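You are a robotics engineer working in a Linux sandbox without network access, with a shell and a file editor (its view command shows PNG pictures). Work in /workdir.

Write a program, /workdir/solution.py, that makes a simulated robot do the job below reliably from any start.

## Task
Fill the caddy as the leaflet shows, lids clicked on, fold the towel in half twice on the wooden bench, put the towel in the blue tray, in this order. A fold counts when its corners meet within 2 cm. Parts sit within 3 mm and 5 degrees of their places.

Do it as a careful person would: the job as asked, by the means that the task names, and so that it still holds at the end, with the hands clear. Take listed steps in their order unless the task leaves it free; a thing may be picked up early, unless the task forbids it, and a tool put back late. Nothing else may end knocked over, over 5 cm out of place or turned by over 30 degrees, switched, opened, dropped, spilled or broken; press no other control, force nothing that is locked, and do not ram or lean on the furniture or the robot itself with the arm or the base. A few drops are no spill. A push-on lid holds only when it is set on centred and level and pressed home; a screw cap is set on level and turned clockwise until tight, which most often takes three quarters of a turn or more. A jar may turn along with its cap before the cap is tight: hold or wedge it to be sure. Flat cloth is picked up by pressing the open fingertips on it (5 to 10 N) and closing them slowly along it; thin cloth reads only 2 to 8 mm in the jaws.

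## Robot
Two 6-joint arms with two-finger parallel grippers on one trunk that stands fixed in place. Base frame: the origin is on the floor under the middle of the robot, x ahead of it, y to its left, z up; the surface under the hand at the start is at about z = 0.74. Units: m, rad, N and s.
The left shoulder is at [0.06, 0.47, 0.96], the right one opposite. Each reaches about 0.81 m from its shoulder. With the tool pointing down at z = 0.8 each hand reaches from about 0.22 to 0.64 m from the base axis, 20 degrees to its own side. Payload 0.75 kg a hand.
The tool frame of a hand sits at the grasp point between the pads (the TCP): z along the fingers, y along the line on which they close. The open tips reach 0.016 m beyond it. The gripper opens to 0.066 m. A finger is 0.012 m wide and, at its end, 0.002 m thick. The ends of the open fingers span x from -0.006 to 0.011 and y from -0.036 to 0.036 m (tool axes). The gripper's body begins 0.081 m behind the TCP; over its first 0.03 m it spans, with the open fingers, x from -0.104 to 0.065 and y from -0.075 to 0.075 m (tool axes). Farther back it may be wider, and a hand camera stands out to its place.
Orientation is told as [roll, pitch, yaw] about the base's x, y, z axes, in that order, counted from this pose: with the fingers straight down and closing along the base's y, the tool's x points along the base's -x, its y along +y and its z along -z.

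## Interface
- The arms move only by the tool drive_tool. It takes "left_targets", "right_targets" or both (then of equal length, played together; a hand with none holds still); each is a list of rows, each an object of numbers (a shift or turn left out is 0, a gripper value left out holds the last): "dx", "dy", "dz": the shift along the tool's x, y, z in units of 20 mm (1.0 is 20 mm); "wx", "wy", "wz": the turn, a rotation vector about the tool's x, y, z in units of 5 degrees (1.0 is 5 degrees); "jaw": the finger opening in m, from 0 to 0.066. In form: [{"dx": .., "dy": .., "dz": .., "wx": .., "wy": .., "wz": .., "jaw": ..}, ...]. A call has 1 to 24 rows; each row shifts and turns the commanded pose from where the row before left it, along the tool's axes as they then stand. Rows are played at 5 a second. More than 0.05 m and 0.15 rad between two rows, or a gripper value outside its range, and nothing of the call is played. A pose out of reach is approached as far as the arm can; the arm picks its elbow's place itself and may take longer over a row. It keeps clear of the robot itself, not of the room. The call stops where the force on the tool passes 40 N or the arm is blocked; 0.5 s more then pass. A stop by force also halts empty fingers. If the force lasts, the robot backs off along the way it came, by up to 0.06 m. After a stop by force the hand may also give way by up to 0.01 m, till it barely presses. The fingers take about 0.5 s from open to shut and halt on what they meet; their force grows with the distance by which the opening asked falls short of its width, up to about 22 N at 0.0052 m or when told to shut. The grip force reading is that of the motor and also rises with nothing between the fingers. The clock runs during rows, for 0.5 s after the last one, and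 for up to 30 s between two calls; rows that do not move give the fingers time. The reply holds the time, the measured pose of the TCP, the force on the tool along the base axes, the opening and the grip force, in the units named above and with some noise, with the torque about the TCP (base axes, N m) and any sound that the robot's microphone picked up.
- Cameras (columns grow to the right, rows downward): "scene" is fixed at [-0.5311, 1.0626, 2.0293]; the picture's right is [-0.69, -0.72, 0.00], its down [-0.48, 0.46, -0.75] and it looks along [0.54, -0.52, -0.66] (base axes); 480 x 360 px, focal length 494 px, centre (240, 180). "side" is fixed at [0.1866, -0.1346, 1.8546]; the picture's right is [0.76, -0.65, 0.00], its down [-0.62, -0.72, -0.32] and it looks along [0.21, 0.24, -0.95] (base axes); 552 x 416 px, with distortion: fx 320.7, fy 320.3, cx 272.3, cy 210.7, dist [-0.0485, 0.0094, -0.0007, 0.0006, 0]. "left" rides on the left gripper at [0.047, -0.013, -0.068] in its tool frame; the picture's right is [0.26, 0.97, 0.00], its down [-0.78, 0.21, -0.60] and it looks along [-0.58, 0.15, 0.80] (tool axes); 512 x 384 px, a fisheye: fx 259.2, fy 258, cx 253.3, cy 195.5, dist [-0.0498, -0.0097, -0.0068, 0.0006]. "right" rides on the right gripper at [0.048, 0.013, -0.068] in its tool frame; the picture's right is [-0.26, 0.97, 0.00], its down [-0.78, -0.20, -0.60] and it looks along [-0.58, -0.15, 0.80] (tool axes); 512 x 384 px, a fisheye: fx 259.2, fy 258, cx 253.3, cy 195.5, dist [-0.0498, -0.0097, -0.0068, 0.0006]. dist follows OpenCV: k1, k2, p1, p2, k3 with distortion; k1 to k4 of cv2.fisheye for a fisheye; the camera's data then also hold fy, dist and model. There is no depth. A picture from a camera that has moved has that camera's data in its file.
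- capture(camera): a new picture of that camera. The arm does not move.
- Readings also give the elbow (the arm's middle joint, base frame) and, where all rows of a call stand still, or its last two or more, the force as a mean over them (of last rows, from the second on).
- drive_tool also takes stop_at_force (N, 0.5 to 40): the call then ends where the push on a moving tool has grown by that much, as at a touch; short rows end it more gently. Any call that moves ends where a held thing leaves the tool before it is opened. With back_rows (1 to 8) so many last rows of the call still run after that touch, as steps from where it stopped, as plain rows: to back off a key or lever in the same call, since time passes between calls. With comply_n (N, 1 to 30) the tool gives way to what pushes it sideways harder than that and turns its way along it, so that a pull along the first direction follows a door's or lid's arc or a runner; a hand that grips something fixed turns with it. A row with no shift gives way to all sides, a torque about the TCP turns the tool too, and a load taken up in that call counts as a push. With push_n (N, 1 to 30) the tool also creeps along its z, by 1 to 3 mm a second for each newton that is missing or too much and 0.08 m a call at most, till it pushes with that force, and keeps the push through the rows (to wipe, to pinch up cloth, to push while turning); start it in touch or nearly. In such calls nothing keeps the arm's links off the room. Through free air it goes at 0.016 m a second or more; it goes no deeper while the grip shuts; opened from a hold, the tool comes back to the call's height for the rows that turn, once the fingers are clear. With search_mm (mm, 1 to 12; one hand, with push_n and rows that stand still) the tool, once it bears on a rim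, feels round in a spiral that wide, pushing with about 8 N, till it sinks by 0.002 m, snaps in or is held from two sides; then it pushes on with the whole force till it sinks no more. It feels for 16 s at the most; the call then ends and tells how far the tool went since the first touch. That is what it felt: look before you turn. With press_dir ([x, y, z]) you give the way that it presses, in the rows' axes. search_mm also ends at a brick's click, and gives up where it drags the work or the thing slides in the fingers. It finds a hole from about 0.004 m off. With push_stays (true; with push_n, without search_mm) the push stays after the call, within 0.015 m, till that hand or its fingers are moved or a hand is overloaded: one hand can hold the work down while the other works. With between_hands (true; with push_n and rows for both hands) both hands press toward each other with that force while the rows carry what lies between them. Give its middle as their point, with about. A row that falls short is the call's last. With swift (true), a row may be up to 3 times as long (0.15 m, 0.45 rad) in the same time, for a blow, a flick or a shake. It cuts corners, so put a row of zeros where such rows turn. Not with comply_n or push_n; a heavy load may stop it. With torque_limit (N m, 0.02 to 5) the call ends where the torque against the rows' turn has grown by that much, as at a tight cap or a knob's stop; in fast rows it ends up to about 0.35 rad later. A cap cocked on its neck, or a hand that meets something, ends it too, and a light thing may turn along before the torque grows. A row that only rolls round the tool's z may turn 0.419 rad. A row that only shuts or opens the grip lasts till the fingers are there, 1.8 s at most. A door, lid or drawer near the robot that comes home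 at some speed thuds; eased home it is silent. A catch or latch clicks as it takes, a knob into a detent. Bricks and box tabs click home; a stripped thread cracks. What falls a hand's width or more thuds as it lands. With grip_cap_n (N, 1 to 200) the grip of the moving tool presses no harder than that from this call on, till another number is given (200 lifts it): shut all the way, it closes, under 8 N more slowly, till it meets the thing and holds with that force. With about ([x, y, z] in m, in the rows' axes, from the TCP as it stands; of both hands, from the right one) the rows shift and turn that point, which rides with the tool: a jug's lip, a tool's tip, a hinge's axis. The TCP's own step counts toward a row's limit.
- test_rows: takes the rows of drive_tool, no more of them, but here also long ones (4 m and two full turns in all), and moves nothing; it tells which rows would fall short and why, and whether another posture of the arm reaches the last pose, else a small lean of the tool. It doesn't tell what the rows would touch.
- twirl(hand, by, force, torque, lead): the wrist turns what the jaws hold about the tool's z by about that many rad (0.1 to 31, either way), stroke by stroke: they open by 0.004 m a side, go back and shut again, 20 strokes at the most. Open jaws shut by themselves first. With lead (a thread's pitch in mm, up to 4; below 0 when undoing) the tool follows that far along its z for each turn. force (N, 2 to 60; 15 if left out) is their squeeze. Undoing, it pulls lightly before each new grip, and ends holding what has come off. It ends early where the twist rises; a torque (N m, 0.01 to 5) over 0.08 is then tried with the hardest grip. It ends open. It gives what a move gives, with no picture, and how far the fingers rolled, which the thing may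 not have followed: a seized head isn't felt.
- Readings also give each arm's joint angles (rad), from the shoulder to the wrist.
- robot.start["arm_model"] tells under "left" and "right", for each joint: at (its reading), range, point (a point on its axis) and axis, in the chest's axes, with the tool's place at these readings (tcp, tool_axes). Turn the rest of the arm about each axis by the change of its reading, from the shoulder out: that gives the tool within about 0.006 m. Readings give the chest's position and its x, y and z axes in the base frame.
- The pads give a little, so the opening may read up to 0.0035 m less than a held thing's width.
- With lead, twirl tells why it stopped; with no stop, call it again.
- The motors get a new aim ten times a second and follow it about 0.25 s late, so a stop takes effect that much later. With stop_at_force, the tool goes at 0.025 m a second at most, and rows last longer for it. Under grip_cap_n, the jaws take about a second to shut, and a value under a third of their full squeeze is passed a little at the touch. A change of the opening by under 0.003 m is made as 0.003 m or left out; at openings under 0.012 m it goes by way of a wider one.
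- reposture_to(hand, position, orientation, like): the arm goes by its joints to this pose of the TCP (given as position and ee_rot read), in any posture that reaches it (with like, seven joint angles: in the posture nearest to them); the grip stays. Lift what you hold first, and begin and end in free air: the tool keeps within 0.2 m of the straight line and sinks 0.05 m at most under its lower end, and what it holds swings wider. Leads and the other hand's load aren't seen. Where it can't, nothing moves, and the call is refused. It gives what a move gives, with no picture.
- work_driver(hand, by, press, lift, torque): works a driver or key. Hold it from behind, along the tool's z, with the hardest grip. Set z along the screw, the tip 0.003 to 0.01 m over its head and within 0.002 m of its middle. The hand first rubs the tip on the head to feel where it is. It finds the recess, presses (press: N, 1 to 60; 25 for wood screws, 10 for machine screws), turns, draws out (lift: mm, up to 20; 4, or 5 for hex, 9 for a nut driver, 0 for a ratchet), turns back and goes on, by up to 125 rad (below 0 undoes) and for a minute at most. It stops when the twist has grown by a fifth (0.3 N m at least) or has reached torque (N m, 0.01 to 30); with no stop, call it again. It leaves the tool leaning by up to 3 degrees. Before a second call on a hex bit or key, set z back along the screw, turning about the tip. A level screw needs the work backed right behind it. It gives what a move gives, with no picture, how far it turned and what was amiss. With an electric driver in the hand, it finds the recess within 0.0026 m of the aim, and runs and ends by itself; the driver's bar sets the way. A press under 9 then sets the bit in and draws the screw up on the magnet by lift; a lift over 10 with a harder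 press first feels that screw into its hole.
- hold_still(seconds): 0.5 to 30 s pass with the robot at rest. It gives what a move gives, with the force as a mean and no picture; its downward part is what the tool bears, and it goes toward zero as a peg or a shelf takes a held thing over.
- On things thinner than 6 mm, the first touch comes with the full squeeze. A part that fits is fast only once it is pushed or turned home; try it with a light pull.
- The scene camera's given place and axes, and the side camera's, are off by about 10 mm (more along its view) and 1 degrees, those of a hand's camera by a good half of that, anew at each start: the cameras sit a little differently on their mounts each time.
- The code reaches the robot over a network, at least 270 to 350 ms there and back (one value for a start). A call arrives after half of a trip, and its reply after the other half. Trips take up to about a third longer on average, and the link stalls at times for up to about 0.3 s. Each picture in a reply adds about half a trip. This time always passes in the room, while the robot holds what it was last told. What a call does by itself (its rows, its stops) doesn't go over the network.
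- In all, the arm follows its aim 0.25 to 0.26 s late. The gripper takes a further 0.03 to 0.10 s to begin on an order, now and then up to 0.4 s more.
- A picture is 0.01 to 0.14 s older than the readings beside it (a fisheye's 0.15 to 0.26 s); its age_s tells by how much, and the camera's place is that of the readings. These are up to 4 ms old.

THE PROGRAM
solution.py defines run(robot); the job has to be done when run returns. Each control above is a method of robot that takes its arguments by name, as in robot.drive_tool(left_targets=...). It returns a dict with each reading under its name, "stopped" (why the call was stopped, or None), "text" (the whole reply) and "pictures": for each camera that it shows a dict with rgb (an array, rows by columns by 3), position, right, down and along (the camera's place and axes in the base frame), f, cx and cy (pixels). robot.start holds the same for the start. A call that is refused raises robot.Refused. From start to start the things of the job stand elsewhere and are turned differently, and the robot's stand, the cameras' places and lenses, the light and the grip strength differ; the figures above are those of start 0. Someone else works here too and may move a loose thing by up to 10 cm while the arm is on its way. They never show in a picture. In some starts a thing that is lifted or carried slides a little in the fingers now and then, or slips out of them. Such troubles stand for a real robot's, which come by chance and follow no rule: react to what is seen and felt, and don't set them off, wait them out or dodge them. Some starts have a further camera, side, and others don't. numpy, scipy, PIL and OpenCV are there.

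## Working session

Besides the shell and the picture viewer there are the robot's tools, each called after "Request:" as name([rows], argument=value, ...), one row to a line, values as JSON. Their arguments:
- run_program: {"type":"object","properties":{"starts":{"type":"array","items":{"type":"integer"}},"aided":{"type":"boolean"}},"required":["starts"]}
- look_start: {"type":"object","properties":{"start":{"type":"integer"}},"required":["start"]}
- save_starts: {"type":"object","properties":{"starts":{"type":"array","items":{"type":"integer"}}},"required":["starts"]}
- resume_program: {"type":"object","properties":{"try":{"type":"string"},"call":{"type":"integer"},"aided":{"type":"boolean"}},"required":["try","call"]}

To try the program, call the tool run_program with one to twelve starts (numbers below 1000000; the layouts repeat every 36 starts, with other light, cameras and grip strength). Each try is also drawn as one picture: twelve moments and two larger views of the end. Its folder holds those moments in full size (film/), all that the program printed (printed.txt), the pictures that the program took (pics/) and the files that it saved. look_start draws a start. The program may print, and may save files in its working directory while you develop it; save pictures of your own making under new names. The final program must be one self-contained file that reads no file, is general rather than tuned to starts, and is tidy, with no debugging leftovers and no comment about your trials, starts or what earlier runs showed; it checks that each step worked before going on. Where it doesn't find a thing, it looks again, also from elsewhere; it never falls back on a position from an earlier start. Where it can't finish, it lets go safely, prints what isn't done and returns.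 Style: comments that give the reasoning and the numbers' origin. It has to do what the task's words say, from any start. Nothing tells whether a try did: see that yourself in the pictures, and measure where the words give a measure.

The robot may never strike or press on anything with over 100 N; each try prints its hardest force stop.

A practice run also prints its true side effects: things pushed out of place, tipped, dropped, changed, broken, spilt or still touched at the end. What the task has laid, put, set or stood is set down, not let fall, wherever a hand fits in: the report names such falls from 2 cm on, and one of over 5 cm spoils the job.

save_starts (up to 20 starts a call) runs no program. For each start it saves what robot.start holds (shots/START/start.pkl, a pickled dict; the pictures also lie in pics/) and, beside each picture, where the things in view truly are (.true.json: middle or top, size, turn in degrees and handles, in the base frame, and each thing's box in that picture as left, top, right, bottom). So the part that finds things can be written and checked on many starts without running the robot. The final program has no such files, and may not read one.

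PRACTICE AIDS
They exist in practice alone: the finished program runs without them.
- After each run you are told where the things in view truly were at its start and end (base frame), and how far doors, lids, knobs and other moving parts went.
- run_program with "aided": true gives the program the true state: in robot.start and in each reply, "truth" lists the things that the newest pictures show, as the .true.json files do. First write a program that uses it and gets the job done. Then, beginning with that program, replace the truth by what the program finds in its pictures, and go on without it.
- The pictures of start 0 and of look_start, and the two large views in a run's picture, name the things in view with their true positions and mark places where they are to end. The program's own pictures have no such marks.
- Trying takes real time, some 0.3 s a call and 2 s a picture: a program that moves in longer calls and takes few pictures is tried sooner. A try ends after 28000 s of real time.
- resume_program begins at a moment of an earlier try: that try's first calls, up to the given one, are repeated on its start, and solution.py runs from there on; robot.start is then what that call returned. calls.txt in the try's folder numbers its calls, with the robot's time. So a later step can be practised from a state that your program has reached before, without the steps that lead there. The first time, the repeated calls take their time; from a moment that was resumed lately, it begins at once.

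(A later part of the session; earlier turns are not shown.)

```bash
cd /workdir; ls; ls src dev; wc -l src/* dev/x.py solution.py; cat src/a_base.py
```

```text
dev
pics
runs
shots
solution.py
src
start0
tab.py
view
dev:
__pycache__
aid.py
c1.py
c2.py
cal_0.pkl
cal_108.pkl
cal_36.pkl
cal_72.pkl
cam.py
cams005.pkl
cams_start.pkl
cl.py
f1.py
f2.py
fit0.py
g1.py
g2.py
g3.py
g4.py
h1.py
h2.py
k1.py
k2.py
k3.pkl
k3.py
k4.py
kin.py
lay.py
lib0.py
m1.py
o.sh
p1.py
plot.py
rp.py
sheet.py
t1.py
t2.py
t3.py
t4.py
t5.py
v1.py
v2.py
v3.py
w1.py
w2.py
w3.py
w4.py
x.py

src:
a_base.py
b_calib.py
e_clothsee.py
f_cloth.py
  445 src/a_base.py
   89 src/b_calib.py
  102 src/e_clothsee.py
   93 src/f_cloth.py
   96 dev/x.py
   18 solution.py
  843 total
import math

import cv2
import numpy as np
from scipy.optimize import least_squares
from scipy.spatial.transform import Rotation

DEG = math.pi / 180
UP = np.array([0.0, 0.0, 1.0])
BENCH_Z = 0.74
OPEN = 0.066    # widest opening of the jaws
TIP = 0.016     # the fingertips reach this far beyond the TCP
TOOL_DOWN = np.diag([-1.0, 1.0, -1.0])
SIDE = {'left': 1, 'right': -1}


class Trouble(Exception):
    """A step cannot be finished; the text says why."""


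# ---------------------------------------------------------------- geometry

def turn(vector):
    return cv2.Rodrigues(np.array(vector, float))[0]


def turns(vectors):
    return Rotation.from_rotvec(vectors).as_matrix()


def turn_of(matrix):
    return Rotation.from_matrix(matrix).as_rotvec()


def about_z(angle):
    return turn(UP * angle)


def along(angle):
    return np.array([math.cos(angle), math.sin(angle), 0.0])


def angle_of(vector):
    return math.atan2(vector[1], vector[0])


def wrap(angle, period=2 * math.pi):
    return (angle + period / 2) % period - period / 2


def unit(vector):
    return vector / (np.linalg.norm(vector, axis=-1, keepdims=True) + 1e-12)


def at_height(point, z):
    return np.array([point[0], point[1], z])


def tool_axes(yaw=0.0, lean=0.0, towards=None):
    """Fingers down and turned by yaw, then leaned so that they point towards that bearing."""
    towards = yaw if towards is None else towards
    return turn(np.cross(along(towards), UP) * lean) @ about_z(yaw) @ TOOL_DOWN


def between(first, last, count, jaw):
    """So many rows (position, axes, jaw) that lead evenly from one pose to the other."""
    twist = turn_of(last[1] @ first[1].T)
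    return [(first[0] + (last[0] - first[0]) * t, turn(twist * t) @ first[1], jaw)
            for t in np.arange(1, count + 1) / count]


class Camera:
    """A hand camera (OpenCV's fisheye model) at a place."""

    def __init__(self, lens, position, axes):
        self.lens, self.position, self.axes = lens, position, axes
        self.focal = np.array([lens['f'], lens['fy']])
        self.centre = np.array([lens['cx'], lens['cy']])

    def moved(self, shift=0.0, twist=(0.0, 0.0, 0.0)):
        return Camera(self.lens, self.position + shift, turn(twist) @ self.axes)

    def _stretch(self, angle):
        square, k = np.minimum(angle, 1.35) ** 2, self.lens['dist']   # the series fails past 1.35 rad
        return 1 + square * (k[0] + square * (k[1] + square * (k[2] + square * k[3])))

    def project(self, points):
        local = (points - self.position) @ self.axes
        radius = np.hypot(local[..., 0], local[..., 1]) + 1e-12
        angle = np.arctan2(radius, local[..., 2])
        return local[..., :2] * (angle * self._stretch(angle) / radius)[..., None] * self.focal + self.centre

    def rays(self, pixels):
        flat = (np.asarray(pixels, float) - self.centre) / self.focal
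        angle = radius = np.linalg.norm(flat, axis=-1, keepdims=True) + 1e-12
        for _ in range(10):
            angle = radius / self._stretch(angle)
        return np.concatenate([flat * np.sin(angle) / radius, np.cos(angle)], -1) @ self.axes.T

    def on_plane(self, pixels, z=BENCH_Z):
        rays = self.rays(pixels)
        return self.position + rays * (z - self.position[2]) / np.minimum(rays[..., 2:], -1e-3)


def sample(image, pixels, border=cv2.BORDER_REPLICATE):
    """The image's values at these pixel places (any array of them), interpolated."""
    flat = np.asarray(pixels, np.float32).reshape(-1, 2)
    count = len(flat)
    rows = np.resize(flat, (count // 1000 + 1, 1000, 2))    # remap takes under 32767 a side
    values = cv2.remap(image, rows, None, cv2.INTER_LINEAR, borderMode=border)
    return values.reshape(-1, *image.shape[2:])[:count].reshape(pixels.shape[:-1] + image.shape[2:])


def fill_hull(mask, pixels, value=1):
    corners = np.round(np.clip(pixels, -3000, 3000) * 8).astype(np.int32).reshape(-1, 2)
    cv2.fillConvexPoly(mask, cv2.convexHull(corners), value, shift=3)


def grow(mask, pixels):
    """The mask widened by so many pixels, or narrowed if the number is negative."""
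    disc = cv2.getStructuringElement(cv2.MORPH_ELLIPSE, (2 * abs(pixels) + 1,) * 2)
    return (cv2.dilate if pixels > 0 else cv2.erode)(mask.astype(np.uint8), disc) > 0


# ---------------------------------------------------------------- the gripper as its own camera sees it

def finger_edges():
    """Points and directions along the outline of the open fingers' ends, and each one's side."""
    corners = np.array([[[8.61, 1, 16], [14.67, 14.03, -14]],       # mm, tool axes, from the pad's face;
                        [[8.61, 0, 16], [-1.31, 0, 16]],            # measured in the hand cameras' pictures
                        [[-1.31, 0, 16], [-11.78, 2.75, -14]]]) / 1000 + [0, OPEN / 2, 0]
    steps = np.linspace(0.15, 0.85, 9)[:, None]
    points = np.vstack([a + (b - a) * steps for a, b in corners])
    ways = np.repeat(unit(corners[:, 1] - corners[:, 0]) * [[-1], [1], [1]], len(steps), 0)
    mirror = [1, -1, 1]
    return np.vstack([points * mirror, points]), np.vstack([ways * mirror, ways]), np.repeat([-1, 1], len(points))


def find_mount(picture, side):
    """The camera's true place on the gripper (tool axes), from the black fingers' outline."""
    axes = np.array([[0.256 * side, 0.967, 0], [-0.776, 0.205 * side, -0.596], [-0.576, 0.153 * side, 0.803]]).T
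    told = Camera(picture, np.array([0.0475, -0.0126 * side, -0.0685]), Rotation.from_matrix(axes).as_matrix())
    light = cv2.GaussianBlur(picture['rgb'].astype(np.float32), (0, 0), 0.7).max(-1)
    points, ways, sides = finger_edges()

    def outline(x):
        camera = told.moved(x[:3], x[3:])
        pixels = camera.project(points)
        tangent = unit(camera.project(points + ways * 1e-3) - pixels)
        return pixels, tangent[:, ::-1] * [-1, 1] * sides[:, None]

    # Mounts are off by 5 mm or so, which is many pixels at this range: search a grid first.
    grid = np.mgrid[-20:21:2, -20:21:2, -24:25:3].reshape(3, -1).T / 1000
    normals = outline(np.zeros(6))[1][::2]
    pixels = told.project(points[::2] - grid[:, None])
    soft = np.log(cv2.GaussianBlur(light, (0, 0), 1.5) + 15)
    contrast = sample(soft, pixels + 4 * normals) - sample(soft, pixels - 4 * normals)
    x = np.r_[grid[np.argmax(contrast.sum(1))], 0, 0, 0]
    for span in (8, 4, 2):
        pixels, normals = outline(x)
        steps = np.arange(-span - 1.5, span + 1.51, 0.25)
        profile = sample(light, pixels[:, None] + normals[:, None] * steps[:, None])
        rise = (profile[:, 6:] - profile[:, :-6]) / (profile[:, :-6] + 60) ** 0.3
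        found = pixels + normals * steps[3:-3][np.argmax(rise, 1), None]
        x = least_squares(lambda x: np.r_[((outline(x)[0] - found) * normals).sum(1), x[:3] * 43, x[3:] * 250],
                          x, loss='soft_l1', x_scale=1e-3).x
    return told.moved(x[:3], x[3:])


# Sections through a finger from its tip back: z, x from and to, y from and to (mm, from the pad's face).
FINGER = np.array([[16, -1.5, 8.7, 0, 1.5], [-14, -12, 14.8, 2, 14.2], [-42, -21, 25, 5, 29], [-70, -30, 27, 8, 40]])


def finger_sections(opening):
    """Corners of the sections of both fingers (finger, section, corner, xyz) in tool axes."""
    one = np.array([[[x, y + opening * 500, z] for x in (x0, x1) for y in (y0, y1)] for z, x0, x1, y0, y1 in FINGER])
    return np.array([one, one * [1, -1, 1]]) / 1000


def hidden_pixels(mount, opening, shape):
    """Where a hand camera sees its own fingers, or nothing as the lens's circle ends."""
    mask = np.zeros(shape, np.uint8)
    for finger in finger_sections(opening):
        for a, b in zip(finger, finger[1:]):
            for t in (0, 0.25, 0.5, 0.75):
                fill_hull(mask, mount.project(np.vstack([a + (b - a) * t, a + (b - a) * (t + 0.25)])))
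    rows, columns = np.indices(shape)
    return (mask > 0) | (np.hypot(columns - mount.centre[0], rows - mount.centre[1]) > 0.96 * mount.focal[0])


# ---------------------------------------------------------------- the arms

# Friction holds a joint until its command is this far ahead (measured by stepping to and fro).
PLAY = np.array([0.27, 0.40, 0.45, 0.10, 0.05, 0.30]) * DEG
STIFFNESS = np.array([250, 250, 227, 100, 70, 70])    # N m per rad, measured by pressing on the bench
LOWEST_ELBOW = np.array([0.302, 0.047])     # out and up from the shoulder at that joint's end (from the arm's model)
FOREARM = 0.30
SPARE_REACH = 0.018     # kept for droop and control


def camera_place(picture):
    axes = np.array([picture['right'], picture['down'], picture['along']]).T
    return np.array(picture['position']), Rotation.from_matrix(axes).as_matrix()


class Arm:
    """One arm: its kinematics, its last readings and what is known about their error."""

    def __init__(self, name, start):
        self.name, self.side = name, SIDE[name]
        self.shoulder = np.array([0.06, 0.47 * self.side, 0.96])
        model = start['arm_model'][name]
        self.real = [i for i, axis in enumerate(model['axis']) if np.linalg.norm(axis) > 0.5]   # one is a dummy
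        self.joint_axes, self.joint_points, self.zero, self.limits = (
            np.array(model[key], float)[self.real] for key in ('axis', 'point', 'at', 'range'))
        chest = np.array(start['chest position'])
        self.joint_points += chest
        self.tool = np.array(model['tcp']) + chest, Rotation.from_matrix(np.array(model['tool_axes']).T).as_matrix()
        self.hand_length = np.linalg.norm(np.cross(self.tool[0] - self.joint_points[4], self.joint_axes[4]))
        self.mount = find_mount(start['pictures'][name], self.side)
        self.wrist_error = np.zeros(3)
        self.wood = None
        self.read(start)
        position, axes = camera_place(start['pictures'][name])
        self.from_camera = axes.T @ (self.reading[0] - position), axes.T @ self.reading[1]
        self.jaw, self.droop = OPEN, np.zeros(6)
        self.halt()
        self.command = self.reading[0], TOOL_DOWN    # the hands start out told to point straight down

    def read(self, reply):
        def value(key):
            return np.array(reply[f'{self.name}_{key}'], float)
        self.reading = value('position'), Rotation.from_euler('xyz', value('ee_rot')).as_matrix() @ TOOL_DOWN
        self.joints, self.force = value('joint angles')[self.real], value('contact_force')
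        self.opening = float(value('opening'))

    def read_camera(self, picture):
        """A picture tells the newest pose; the arm creeps on for a moment after a move."""
        position, axes = camera_place(picture)
        self.reading = position + axes @ self.from_camera[0], axes @ self.from_camera[1]

    def forward(self, joints):
        """The tool's position, axes and Jacobian at these joint angles."""
        axes, shift, spins, pivots = np.eye(3), np.zeros(3), [], []
        for axis, point, angle in zip(self.joint_axes, self.joint_points, joints - self.zero):
            spins.append(axes @ axis)
            pivots.append(axes @ point + shift)
            step = turn(axis * angle)
            shift, axes = shift + axes @ (point - step @ point), axes @ step
        position = axes @ self.tool[0] + shift
        return position, axes @ self.tool[1], np.vstack([np.cross(spins, position - pivots).T, np.array(spins).T])

    def inverse(self, position, axes, joints):
        """Joint angles near the given ones for this pose, and whether they reach it."""
        for _ in range(30):
            here, facing, jacobian = self.forward(joints)
            error = np.r_[position - here, turn_of(axes @ facing.T)]
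            if np.abs(error).max() < 2e-5:
                return joints, True
            step = np.linalg.solve(jacobian.T @ jacobian + 1e-5 * np.eye(6), jacobian.T @ error)
            joints = joints + step / max(1.0, np.abs(step).max() / 0.4)
        return joints, False

    def wrist_axes(self, joints):
        return self.forward(joints)[2][3:, 3:].T

    def skew(self, joints):
        """The turn from the read to the true tool axes. It acts like offsets of the three wrist joints."""
        first, second, third = map(turn, self.wrist_axes(joints) * self.wrist_error[:, None])
        return first @ second @ third

    @property
    def position(self):
        return self.reading[0]

    @property
    def axes(self):
        return self.skew(self.joints) @ self.reading[1]

    def solve(self, position, axes, joints):
        """The joint readings at which the tool truly has this pose, and whether the arm gets there."""
        for _ in range(2):
            joints, reached = self.inverse(position, self.skew(joints).T @ axes, joints)
        return joints, reached

    def spare_reach(self, position, axes):
        """How much farther out the wrist could go than it is in this true pose."""
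        skew = about_z(angle_of(position - self.shoulder) - angle_of(self.position - self.shoulder))
        skew = skew @ self.skew(self.joints) @ skew.T
        wrist = position - skew.T @ axes[:, 2] * self.hand_length - self.shoulder
        wrist = np.array([math.hypot(*wrist[:2]), wrist[2]])
        if angle_of(wrist) > angle_of(LOWEST_ELBOW):
            return np.linalg.norm(LOWEST_ELBOW) + FOREARM - np.linalg.norm(wrist)
        return FOREARM - np.linalg.norm(wrist - LOWEST_ELBOW) if wrist[0] > LOWEST_ELBOW[0] else FOREARM

    def leaned(self, position, axes, way=None):
        """These axes, with the fingers leaned along that way (or outward) just enough to reach the position."""
        way = unit((position - self.shoulder) * [1, 1, 0]) if way is None else way
        for lean in np.arange(0, 60 * DEG, DEG):
            leaning = turn(np.cross(way, UP) * lean) @ axes
            if self.spare_reach(position, leaning) >= SPARE_REACH:
                break
        return leaning

    def row(self, position, axes, jaw, push=0.0):
        """The drive_tool row to this true pose, pressing down with so many newtons.

        The command leads each joint by its friction, its droop and what it gives under the push.
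        """
        joints, _ = self.solve(position, axes, self.aim)
        self.lead = np.clip(self.lead + 20 * (joints - self.aim), -PLAY, PLAY)
        jacobian = self.forward(joints)[2]
        extra = jacobian @ (self.lead + self.droop - push * jacobian[2] / STIFFNESS)
        command = position + extra[:3], turn(extra[3:]) @ self.skew(joints).T @ axes
        shift = self.command[1].T @ (command[0] - self.command[0]) / 0.02
        twist = turn_of(self.command[1].T @ command[1]) / (5 * DEG)
        self.command, self.aim, self.goal, self.jaw = command, joints, (position, axes), jaw
        return dict(zip(('dx', 'dy', 'dz', 'wx', 'wy', 'wz', 'jaw'), map(float, (*shift, *twist, jaw))))

    def learn_droop(self):
        """In free air, whatever the joints miss their aim by is droop."""
        joints, _ = self.inverse(*self.reading, self.joints)
        self.droop = np.clip(self.droop + self.aim - joints, -3 * DEG, 3 * DEG)
        self.aim = joints

    def halt(self):
        """After a stop the robot takes the measured pose as its command."""
        self.command, self.goal, self.lead = self.reading, (self.position, self.axes), np.zeros(6)
        self.aim, _ = self.inverse(*self.reading, self.joints)

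    def path(self, *poses, step=0.035, jaw=None, rest=1):
        """Rows (position, axes, jaw) straight on through these poses; axes of None stay as they are."""
        position, axes = self.goal
        rows = []
        for target, facing in poses:
            twist = np.zeros(3) if facing is None else turn_of(facing @ axes.T)
            count = max(1, math.ceil(np.linalg.norm(target - position) / step), math.ceil(np.linalg.norm(twist) / 0.11))
            rows += between((position, axes), (target, turn(twist) @ axes), count, self.jaw if jaw is None else jaw)
            position, axes, _ = rows[-1]
        return rows + rows[-1:] * rest


# ---------------------------------------------------------------- pictures

def wood_colour(colours):
    """The yellowest of the common colours on the bench: the towel, tray and leaflet are all bluer than wood."""
    blues = np.arange(-1.2, 0.4, 0.01)
    shares = np.array([np.mean(np.abs(colours[:, 1] - blue) < 0.05) for blue in blues])
    first = np.argmax(shares > min(0.12, 0.9 * shares.max()))
    blue = blues[first + np.argmax(shares[first:first + 15])]
    return np.median(colours[np.abs(colours[:, 1] - blue) < 0.08], 0)


class View:
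    """A hand camera's picture with the arm's state at that moment.

    Its tint holds log(R/G), log(B/G) and the mean log brightness, all relative to the bench's wood,
    so that they don't depend on the light or on the camera's colour cast.
    """

    def __init__(self, arm, picture):
        self.arm, self.joints, self.reading, self.opening = arm, arm.joints, arm.reading, arm.opening
        self.rgb = picture['rgb']
        self.hidden = hidden_pixels(arm.mount, arm.opening, self.rgb.shape[:2])
        self.place(arm.axes)
        logs = np.log(cv2.GaussianBlur(self.rgb.astype(np.float32), (0, 0), 0.8) + 8)
        colours = np.dstack([logs[..., 0] - logs[..., 1], logs[..., 2] - logs[..., 1], logs.mean(-1)])
        if arm.wood is None:
            bench = self.camera.project(np.mgrid[0.3:0.8:0.005, -0.58:0.6:0.005, BENCH_Z:1].reshape(3, -1).T)
            shown = sample((~self.hidden).astype(np.float32), bench, cv2.BORDER_CONSTANT) > 0.99
            arm.wood = wood_colour(sample(colours, bench[shown]))
        self.wood = arm.wood
        for width in (1.3, 1.0, 0.7):
            near = colours[(np.abs(colours - self.wood) < np.array([0.09, 0.15, 0.45]) * width).all(-1) & ~self.hidden]
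            if len(near) > 3000:
                self.wood = np.median(near, 0)
        self.tint = (colours - self.wood).astype(np.float32)

    def place(self, axes):
        self.axes = axes
        mount = self.arm.mount
        self.camera = Camera(mount.lens, self.reading[0] + axes @ mount.position, axes @ mount.axes)

    def is_wood(self):
        red, blue, light = np.moveaxis(self.tint, -1, 0)
        return (np.abs(red) < 0.085) & (np.abs(blue) < 0.17) & (np.abs(light) < 0.6) & ~self.hidden

    def at(self, points, image):
        """What this image of the view holds where these points show; 0 where they cannot be seen."""
        image = np.where(self.hidden if image.ndim == 2 else self.hidden[..., None], 0, image).astype(np.float32)
        return sample(image, self.camera.project(points), cv2.BORDER_CONSTANT)


# ---------------------------------------------------------------- the robot

class Rig:
    """The robot's controls, in true poses."""

    def __init__(self, robot):
        self.robot = robot
        self.left, self.right = self.arms = [Arm(name, robot.start) for name in SIDE]
        self.text = ''

    def call(self, control, **arguments):
        reply = getattr(self.robot, control)(**arguments)
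        for arm in self.arms:
            arm.read(reply)
        self.text += reply['text']
        return reply

    def play(self, paths, free=True, **options):
        """Plays the arms' paths together. False if the robot stopped short."""
        self.text = ''
        length = max(map(len, paths.values()))
        for first in range(0, length, 24):
            rows = {f'{arm.name}_targets': [arm.row(*path[min(i, len(path) - 1)])
                                            for i in range(first, min(first + 24, length))]
                    for arm, path in paths.items()}
            if self.call('drive_tool', **rows, **options)['stopped'] or 'out of reach' in self.text:
                for arm in paths:
                    arm.halt()
                return False
        if free:
            for arm in paths:
                arm.learn_droop()
        return True

    def move(self, arm, *poses, step=0.035, jaw=None, rest=1, **options):
        return self.play({arm: arm.path(*poses, step=step, jaw=jaw, rest=rest)}, **options)

    def grip(self, arms, openings):
        """Works the fingers through these openings while the arms stay as they are. False if cut short."""
        self.text = ''
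        rows = [{'jaw': float(jaw)} for jaw in openings]
        stopped = self.call('drive_tool', **{f'{arm.name}_targets': rows for arm in arms})['stopped']
        for arm in arms:
            arm.jaw = rows[-1]['jaw']
            if stopped:
                arm.halt()
        return not stopped

    def look(self, arm):
        picture = self.robot.capture(camera=arm.name)['pictures'][arm.name]
        arm.read_camera(picture)
        return View(arm, picture)
```

```bash
cd /workdir; cat dev/x.py; cat solution.py; cat src/f_cloth.py
```

```text
# experiment harness: final modules plus logging
import sys,os,glob,pickle; sys.path[:0]=['/workdir/dev']
import numpy as np
np.set_printoptions(precision=4, suppress=True, linewidth=200)
for f in sorted(glob.glob('/workdir/src/[a-z]_*.py')): exec(compile(open(f).read(),f,'exec'),globals())
def startno(): return int(os.getcwd().split('start')[-1].split('_')[0])
class Spy:
    def __init__(s,robot):
        s.r=robot; s.start=robot.start; s.Refused=robot.Refused; s.log=[]; s.pics=[]; s.last=robot.start; s.tag=''; s.truth=robot.start.get('truth')
        sys.stdout=open('out.txt','w',buffering=1)
    def __getattr__(s,name):
        def f(**kw):
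            r=getattr(s.r,name)(**kw); s.log.append(dict(name=name,kw=kw,reply={k:v for k,v in r.items() if k!='pictures'})); s.truth=r.get('truth')
            if 'left_position' in r: s.last=r
            if name=='capture':
                p=dict(r['pictures'][kw['camera']]); p.update(cam=kw['camera'],tag=s.tag,truth=r.get('truth'),reading={k:v for k,v in s.last.items() if k not in('pictures','truth','text')},call=len(s.log)); s.pics.append(p)
            if r.get('stopped'): print(f'[{len(s.log)}] STOPPED',r['stopped'])
            for l in r['text'].split('\n'):
                if 'heard' in l or 'short' in l: print(f'[{len(s.log)}]',l[:200])
            return r
        return f
    def save(s): pickle.dump(dict(start=s.start,log=s.log,pics=s.pics),open('log.pkl','wb'))
    def thing(s,name): return [t for t in s.truth or [] if t['name']==name]
def show(rig,arm,tag=''):
    print(f"[{len(rig.robot.log)}] t={rig.robot.last['t']} {tag} {arm.name[0]} p={arm.position} e={((arm.position-arm.goal[0])*1000).round(1)} eR={np.degrees(turn_of(arm.axes@arm.goal[1].T)).round(1)} F={arm.force} jaw={arm.opening}")
def towel(rig,tag,cam='scene'):
    sp=rig.robot; sp.tag=tag; sp.capture(camera=cam); t=sp.thing('towel')
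    if not t: print(tag,'towel not seen'); return
    t=t[0]; C=np.array(t['own_corners']); d=lambda i,j:int(1000*np.linalg.norm(C[i]-C[j]))
    print(f'[{len(sp.log)}]',tag,'corners',(C*1000).round().astype(int).tolist(),'top',t['top_z'],'open',t['lies_open'],'d01',d(0,1),'d23',d(2,3),'d03',d(0,3),'d12',d(1,2),{k:v for k,v in t.items() if k not in('name','centre','corners','own_corners','top_z','lies_open','box')} or ''); return C
def calib(rig):
    V=[]
    for p,yaw,tilt in [((0.30,0.22,1.06),-10,-10),((0.32,0.38,1.02),-40,0),((0.47,0.28,1.03),-100,0)]:
        rig.play({a:a.path((np.array(p)*[1,a.side,1],tool_axes(yaw*DEG*a.side,tilt*DEG)),rest=2) for a in rig.arms})
        for a in rig.arms: show(rig,a,'cal'); rig.robot.tag='cal'; V.append(rig.look(a))
    rig.bench=calibrate(V); print('bench',rig.bench,[np.degrees(a.wrist_error).round(1) for a in rig.arms])
    for a in rig.arms: a.goal=a.position,a.axes
    return V
def snap(rig,tag,*arms):
    C=towel(rig,tag)
    for a in arms: rig.look(a)
    return C
def fold1(rig,x=None,lean=25,PINCH=0.042):
    sp=rig.robot; V=calib(rig); C=towel(rig,'start'); L,R=rig.arms; b=rig.bench
    T=find_patch(V,cloth_evidence,Patch(np.r_[b[0]-0.08,b[1],0.742],0,TOWEL),0.12,12*DEG)
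    rig.tray=find_patch(V[1::2],tray_evidence,Patch(np.r_[b[0]-0.14,b[1]-0.365,TRAY_RIM],0,TRAY),0.12,12*DEG)
    f,u=T.ways
    up=lambda a,b:tool_axes(b-a.side*90*DEG,(15 if a is L else 0)*DEG,b+90*DEG)
    P={a:(T.middle+u*a.side*(0.23-0.032),up(a,T.bearing)) for a in rig.arms}
    rig.play({a:a.path(holding(a,at_height(p,0.97),tool_axes(T.bearing-a.side*90*DEG)),rest=2) for a,(p,A) in P.items()}); sp.tag='high'
    H={a:rig.look(a) for a in P}
    M={a:halfway(H[a],p,f,0.32) for a,(p,A) in P.items()}
    for a in M:
        if M[a] is None: print('HALFWAY NONE',a.name); M[a]=P[a][0]
    rig.play({a:a.path(holding(a,at_height(M[a],0.815),A),jaw=PINCH,rest=2) for a,(p,A) in P.items()}); sp.tag='low'
    for a,(p,A) in P.items():
        q=same_spot(H[a],M[a],rig.look(a)); P[a]=((M[a] if q is None else q)-f*(0.0 if a is L else 0.001),A)
    pinch(rig,P,PINCH)
    mid=(P[L][0]+P[R][0])/2; half=np.linalg.norm(P[L][0]-P[R][0])/2-0.002
    rig.play({a:a.path(holding(a,at_height(p,0.905),A),step=0.015,rest=0) for a,(p,A) in P.items()})
    x=x or max(0.31,rig.tray.middle[0]-0.09)
    mid[1]=max(mid[1],rig.tray.middle[1]+0.108+0.03+0.23)
    lay_down(rig,{a:(np.array([x,mid[1]+a.side*half,0]),up(a,0)) for a in P},AHEAD,0.14,lean=lean*DEG)
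    rig.play({a:a.path(holding(a,np.array([x+0.02,mid[1]+a.side*0.17,0.93]),tool_axes(0)),jaw=OPEN,rest=2) for a in P})
    rig.strip=Patch(np.array([x+0.055,mid[1],0.742]),0,(0.16,0.46))
    return towel(rig,'fold 1')
def err(tag,p,C,*idx):
    print(tag,None if p is None else ((p-C[list(idx)].mean(0))[:2]*1000).round())
def fold2(rig,C,w=0.055,sweep=0,g=0.080):
    left_at=rig.tray.middle[1]+0.108+0.22+0.045
    sp=rig.robot; L,R=rig.arms; sp.tag='strip'; V={a:rig.look(a) for a in rig.arms}
    S=find_patch(list(V.values()),cloth_evidence,rig.strip,0.05,9*DEG); f,u=S.ways
    K={a:cloth_corner(V[a],S.middle+f*0.08+u*a.side*0.23,f,u*a.side) for a in V}
    err('corner R',K[R],C,0,1); err('corner L',K[L],C,2,3)
    u=unit(K[L]-K[R]); f=np.cross(u,UP); B=tool_axes(angle_of(f))
    rig.move(L,(np.array([K[L][0]-0.12,0.22,0.95]),tool_axes(-30*DEG)))
    p=pinch_edge(rig,R,K[R]-f*g,-u,1.5*DEG,w); print('two jaw',R.opening)
    c=p+u*(w-0.004); snap(rig,'held',R)
    drag=max(0,K[L][1]-left_at)
    rig.move(R,(at_height(c-u*0.04,0.80),B),(at_height(c-u*(drag-0.12),0.985),B),step=0.012,rest=2); C=snap(rig,'up')
    if min(C[0][2],C[1][2])<0.85: print('FAILED',R.opening); return
    k=K[L]-u*drag
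    rig.move(L,holding(L,at_height(k-f*0.10+u*0.05,0.90),tool_axes(-30*DEG)),rest=2); sp.tag='static'
    kl=cloth_corner(rig.look(L),k,f,u,0.06); err('static guess',k,C,2,3); err('static L',kl,C,2,3)
    rig.move(L,(np.array([0.33,0.30,0.98]),tool_axes(-30*DEG)))
    if kl is not None: k=kl
    e=lambda k:k-f*(g-0.004)-u*(w-0.005)
    rig.move(R,holding(R,at_height(e(k)-u*0.20,0.95),B),holding(R,at_height(e(k)-u*0.12,0.90),B),step=0.012,rest=2); C=towel(rig,'over')
    kr=cloth_corner(rig.look(R),k,f,u,0.02); err('static L now',k,C,2,3); err('static R',kr,C,2,3)
    if kr is not None: k=kr
    rig.move(R,holding(R,at_height(e(k)-u*0.04,0.82),B),holding(R,at_height(e(k),0.758),B),step=0.012,rest=2); snap(rig,'laid',R)
    rig.grip([R],[0.01,0.02,0.03,0.03])
    if sweep: rig.move(R,holding(R,at_height(e(k)+u*0.01,0.754),B),holding(R,at_height(e(k)+u*0.06,0.754),B),step=0.01,rest=0)
    rig.move(R,(R.goal[0]+UP*0.06,None))
    rig.move(R,holding(R,at_height(k-u*0.115-f*0.12,0.93),B),jaw=OPEN,rest=2); rig.k=k; rig.folded=Patch(k-u*0.115-f*0.08,angle_of(f),(0.16,0.225))
    return snap(rig,'fold 2')
exec(open('/workdir/dev/x.py').read())
def run(robot):
    sp=Spy(robot); rig=Rig(sp); n=startno()//36; L,R=rig.arms
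    w1,w2,w=[(0.037,0.050,0.055),(0.037,0.050,0.045)][n%2]; high=0.84; print('variant',w1,w2,w)
    try:
        C=fold1(rig,PINCH=w1); C=fold2(rig,C,w2,1)
        if C is None: return
        P=find_patch([rig.look(R)],cloth_evidence,rig.folded,0.04,12*DEG); f,u=P.ways; out=-u
        p=pinch_edge(rig,R,P.middle+out*0.112,out,3*DEG,w,0.006); snap(rig,'held',R); c=p-out*(w-0.006); B=tool_axes(P.bearing); print('four jaw',R.opening)
        trail=(rig.k-c)@u; print('trail',trail)
        tray=rig.tray; a,b=tray.ways; m=tray.middle+a*np.clip((c-tray.middle)@a,-0.03,0.03); T=tool_axes(tray.bearing)
        rig.move(R,holding(R,at_height(c+out*0.015,0.79),B),holding(R,at_height(c+out*0.06,high),B),holding(R,at_height(m+b*0.02,high),T),step=0.012,rest=0)
        y=0.103-0.016-trail
        rig.move(R,holding(R,at_height(m+b*y,TRAY_FLOOR+0.033),T),step=0.012); snap(rig,'across',R)
        rig.move(R,holding(R,at_height(m+b*max(y+0.005,-0.08),TRAY_FLOOR+0.016),T),step=0.008); snap(rig,'laid',R)
        rig.grip([R],[0.012,0.022,0.022]); rig.move(R,(R.goal[0]+UP*0.06,None),step=0.012,rest=0)
        rig.move(R,(at_height(tray.middle-[0.09,0,0],0.93),tool_axes(0)),jaw=OPEN); snap(rig,'in tray',R); print('tray',tray.middle,sp.thing('blue tray'))
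    finally: sp.save()


# ---------------------------------------------------------------- handling cloth

PINCH = 0.042       # opening for a pinch from above: the pleat is then deep enough to hold
EDGE_PINCH = 0.055  # opening for a pinch at an edge; with less, the corners flop over when it is laid down
CLOTH_PUSH = 9.0    # newtons on the fingertips
AHEAD = np.array([1.0, 0.0, 0.0])


def tips_at(point, axes):
    """The pose that has the fingertips at this point."""
    return point - axes[:, 2] * TIP, axes


def holding(arm, tips, axes):
    """The pose that has the fingertips at this point, leaned as little as the arm's reach allows."""
    return tips_at(tips, arm.leaned(tips + UP * TIP, axes))


def pinch(rig, places, width, slide=None, push=CLOTH_PUSH):
    """Presses the open fingertips on the cloth and shuts them slowly. places: arm -> (tips' point, axes).

    With slide, the hand moves that way as it shuts, so that one finger stays put and the other sweeps to it.
    """
    arms = list(places)

    def above(arm, height):
        point, axes = places[arm]
        return tips_at(at_height(point, BENCH_Z + height), axes)

    for height, step in ((0.02, 0.015), (0.016, 0.01)):
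        rig.play({arm: arm.path(above(arm, height), step=step, jaw=width) for arm in arms})
    rig.play({arm: arm.path(above(arm, 0), step=0.005, rest=0) + [(*above(arm, 0), width, push / 2)] * 2
              for arm in arms}, free=False)
    # The cloth's thickness and the height's error are now in the reading: push on from there.
    poses = {arm: (at_height(arm.goal[0], arm.position[2]), arm.goal[1]) for arm in arms}
    for arm in arms: show(rig,arm,'touch')  #D
    rig.play({arm: [(*poses[arm], width, push)] for arm in arms}, free=False)

    def row(arm, jaw, force):
        return poses[arm][0] + (0 if slide is None else slide * (width - jaw) / 2), poses[arm][1], jaw, force

    jaws = [*np.arange(width - 0.0035, 0, -0.0035), 0, 0, 0]    # smaller steps than 3 mm are left out
    for _ in range(3):      # cloth that shifts between the pads can stop the call
        if rig.play({arm: [row(arm, jaw, push) for jaw in jaws] for arm in arms}, free=False):
            break
        jaws = [jaw for jaw in jaws if jaw < max(arm.opening for arm in arms)] + [0]
    for arm in arms: show(rig,arm,'shut')  #D
    rig.play({arm: [row(arm, 0, push / 2)] + arm.path((row(arm, 0, 0)[0] + UP * 0.02, None), step=0.007)
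              for arm in arms})


def pinch_edge(rig, arm, point, outward, tilt, width=EDGE_PINCH, gap=0.004):
    """Takes all layers at the edge near this point: one fingertip starts on the bench and sweeps them to the other.

    The tilt makes up for the layers under the inner fingertip. Returns where the edge lay, or None if it isn't there.
    """
    ahead = np.cross(outward, UP)
    ahead *= np.sign(ahead[0])
    axes = turn(np.cross(UP, outward) * tilt) @ tool_axes(angle_of(ahead))
    axes = arm.leaned(at_height(point - outward * width, BENCH_Z + TIP), axes, ahead)
    rig.move(arm, tips_at(at_height(point + outward * (gap - width / 2), BENCH_Z + 0.05), axes), jaw=width, rest=2)
    rig.robot.tag='hover'  #D
    end = cloth_end(rig.look(arm), at_height(point, BENCH_Z + 0.002), outward, 0.0)
    print('edge',end)  #D
    if end is None:
        return None
    point = point + outward * end
    pinch(rig, {arm: (point + outward * (gap - width / 2), axes)}, width, -outward, 8.0)
    return point


def lay_down(rig, ends, way, hanging, floor=BENCH_Z, lean=0.0, clear=0.03):
    """Lays hanging cloth flat, so that it trails along that way. ends: arm -> (where the tips end, upright axes).

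    The hem first meets the ground at a shallow angle, so that every layer trails the same way;
    then the hands sink no faster than they draw, which keeps the cloth from piling up.
    """
    def pose(arm, back, height, share=0.0):
        end, axes = ends[arm]
        return holding(arm, at_height(end + way * back, floor + height), turn(np.cross(way, UP) * lean * share) @ axes)

    rig.play({arm: arm.path(pose(arm, hanging + 0.06, hanging + clear), step=0.015, rest=6) for arm in ends})
    towel(rig,'ready')  #D
    paths = {}
    for arm in ends:
        stops = [arm.goal, pose(arm, hanging - 0.03, hanging - 0.025), pose(arm, 0.05, 0.045, 0.4), pose(arm, 0, 0.012, 1)]
        paths[arm] = [row for a, b, count in zip(stops, stops[1:], (8, 11, 5)) for row in between(a, b, count, 0.0)]
    rig.play(paths)
    snap(rig,'laid',*ends)  #D
    rig.grip(ends, [0.024] * 3)
    rig.play({arm: arm.path((arm.goal[0] - arm.goal[1][:, 2] * 0.06, None), step=0.012, rest=0) for arm in ends})
```

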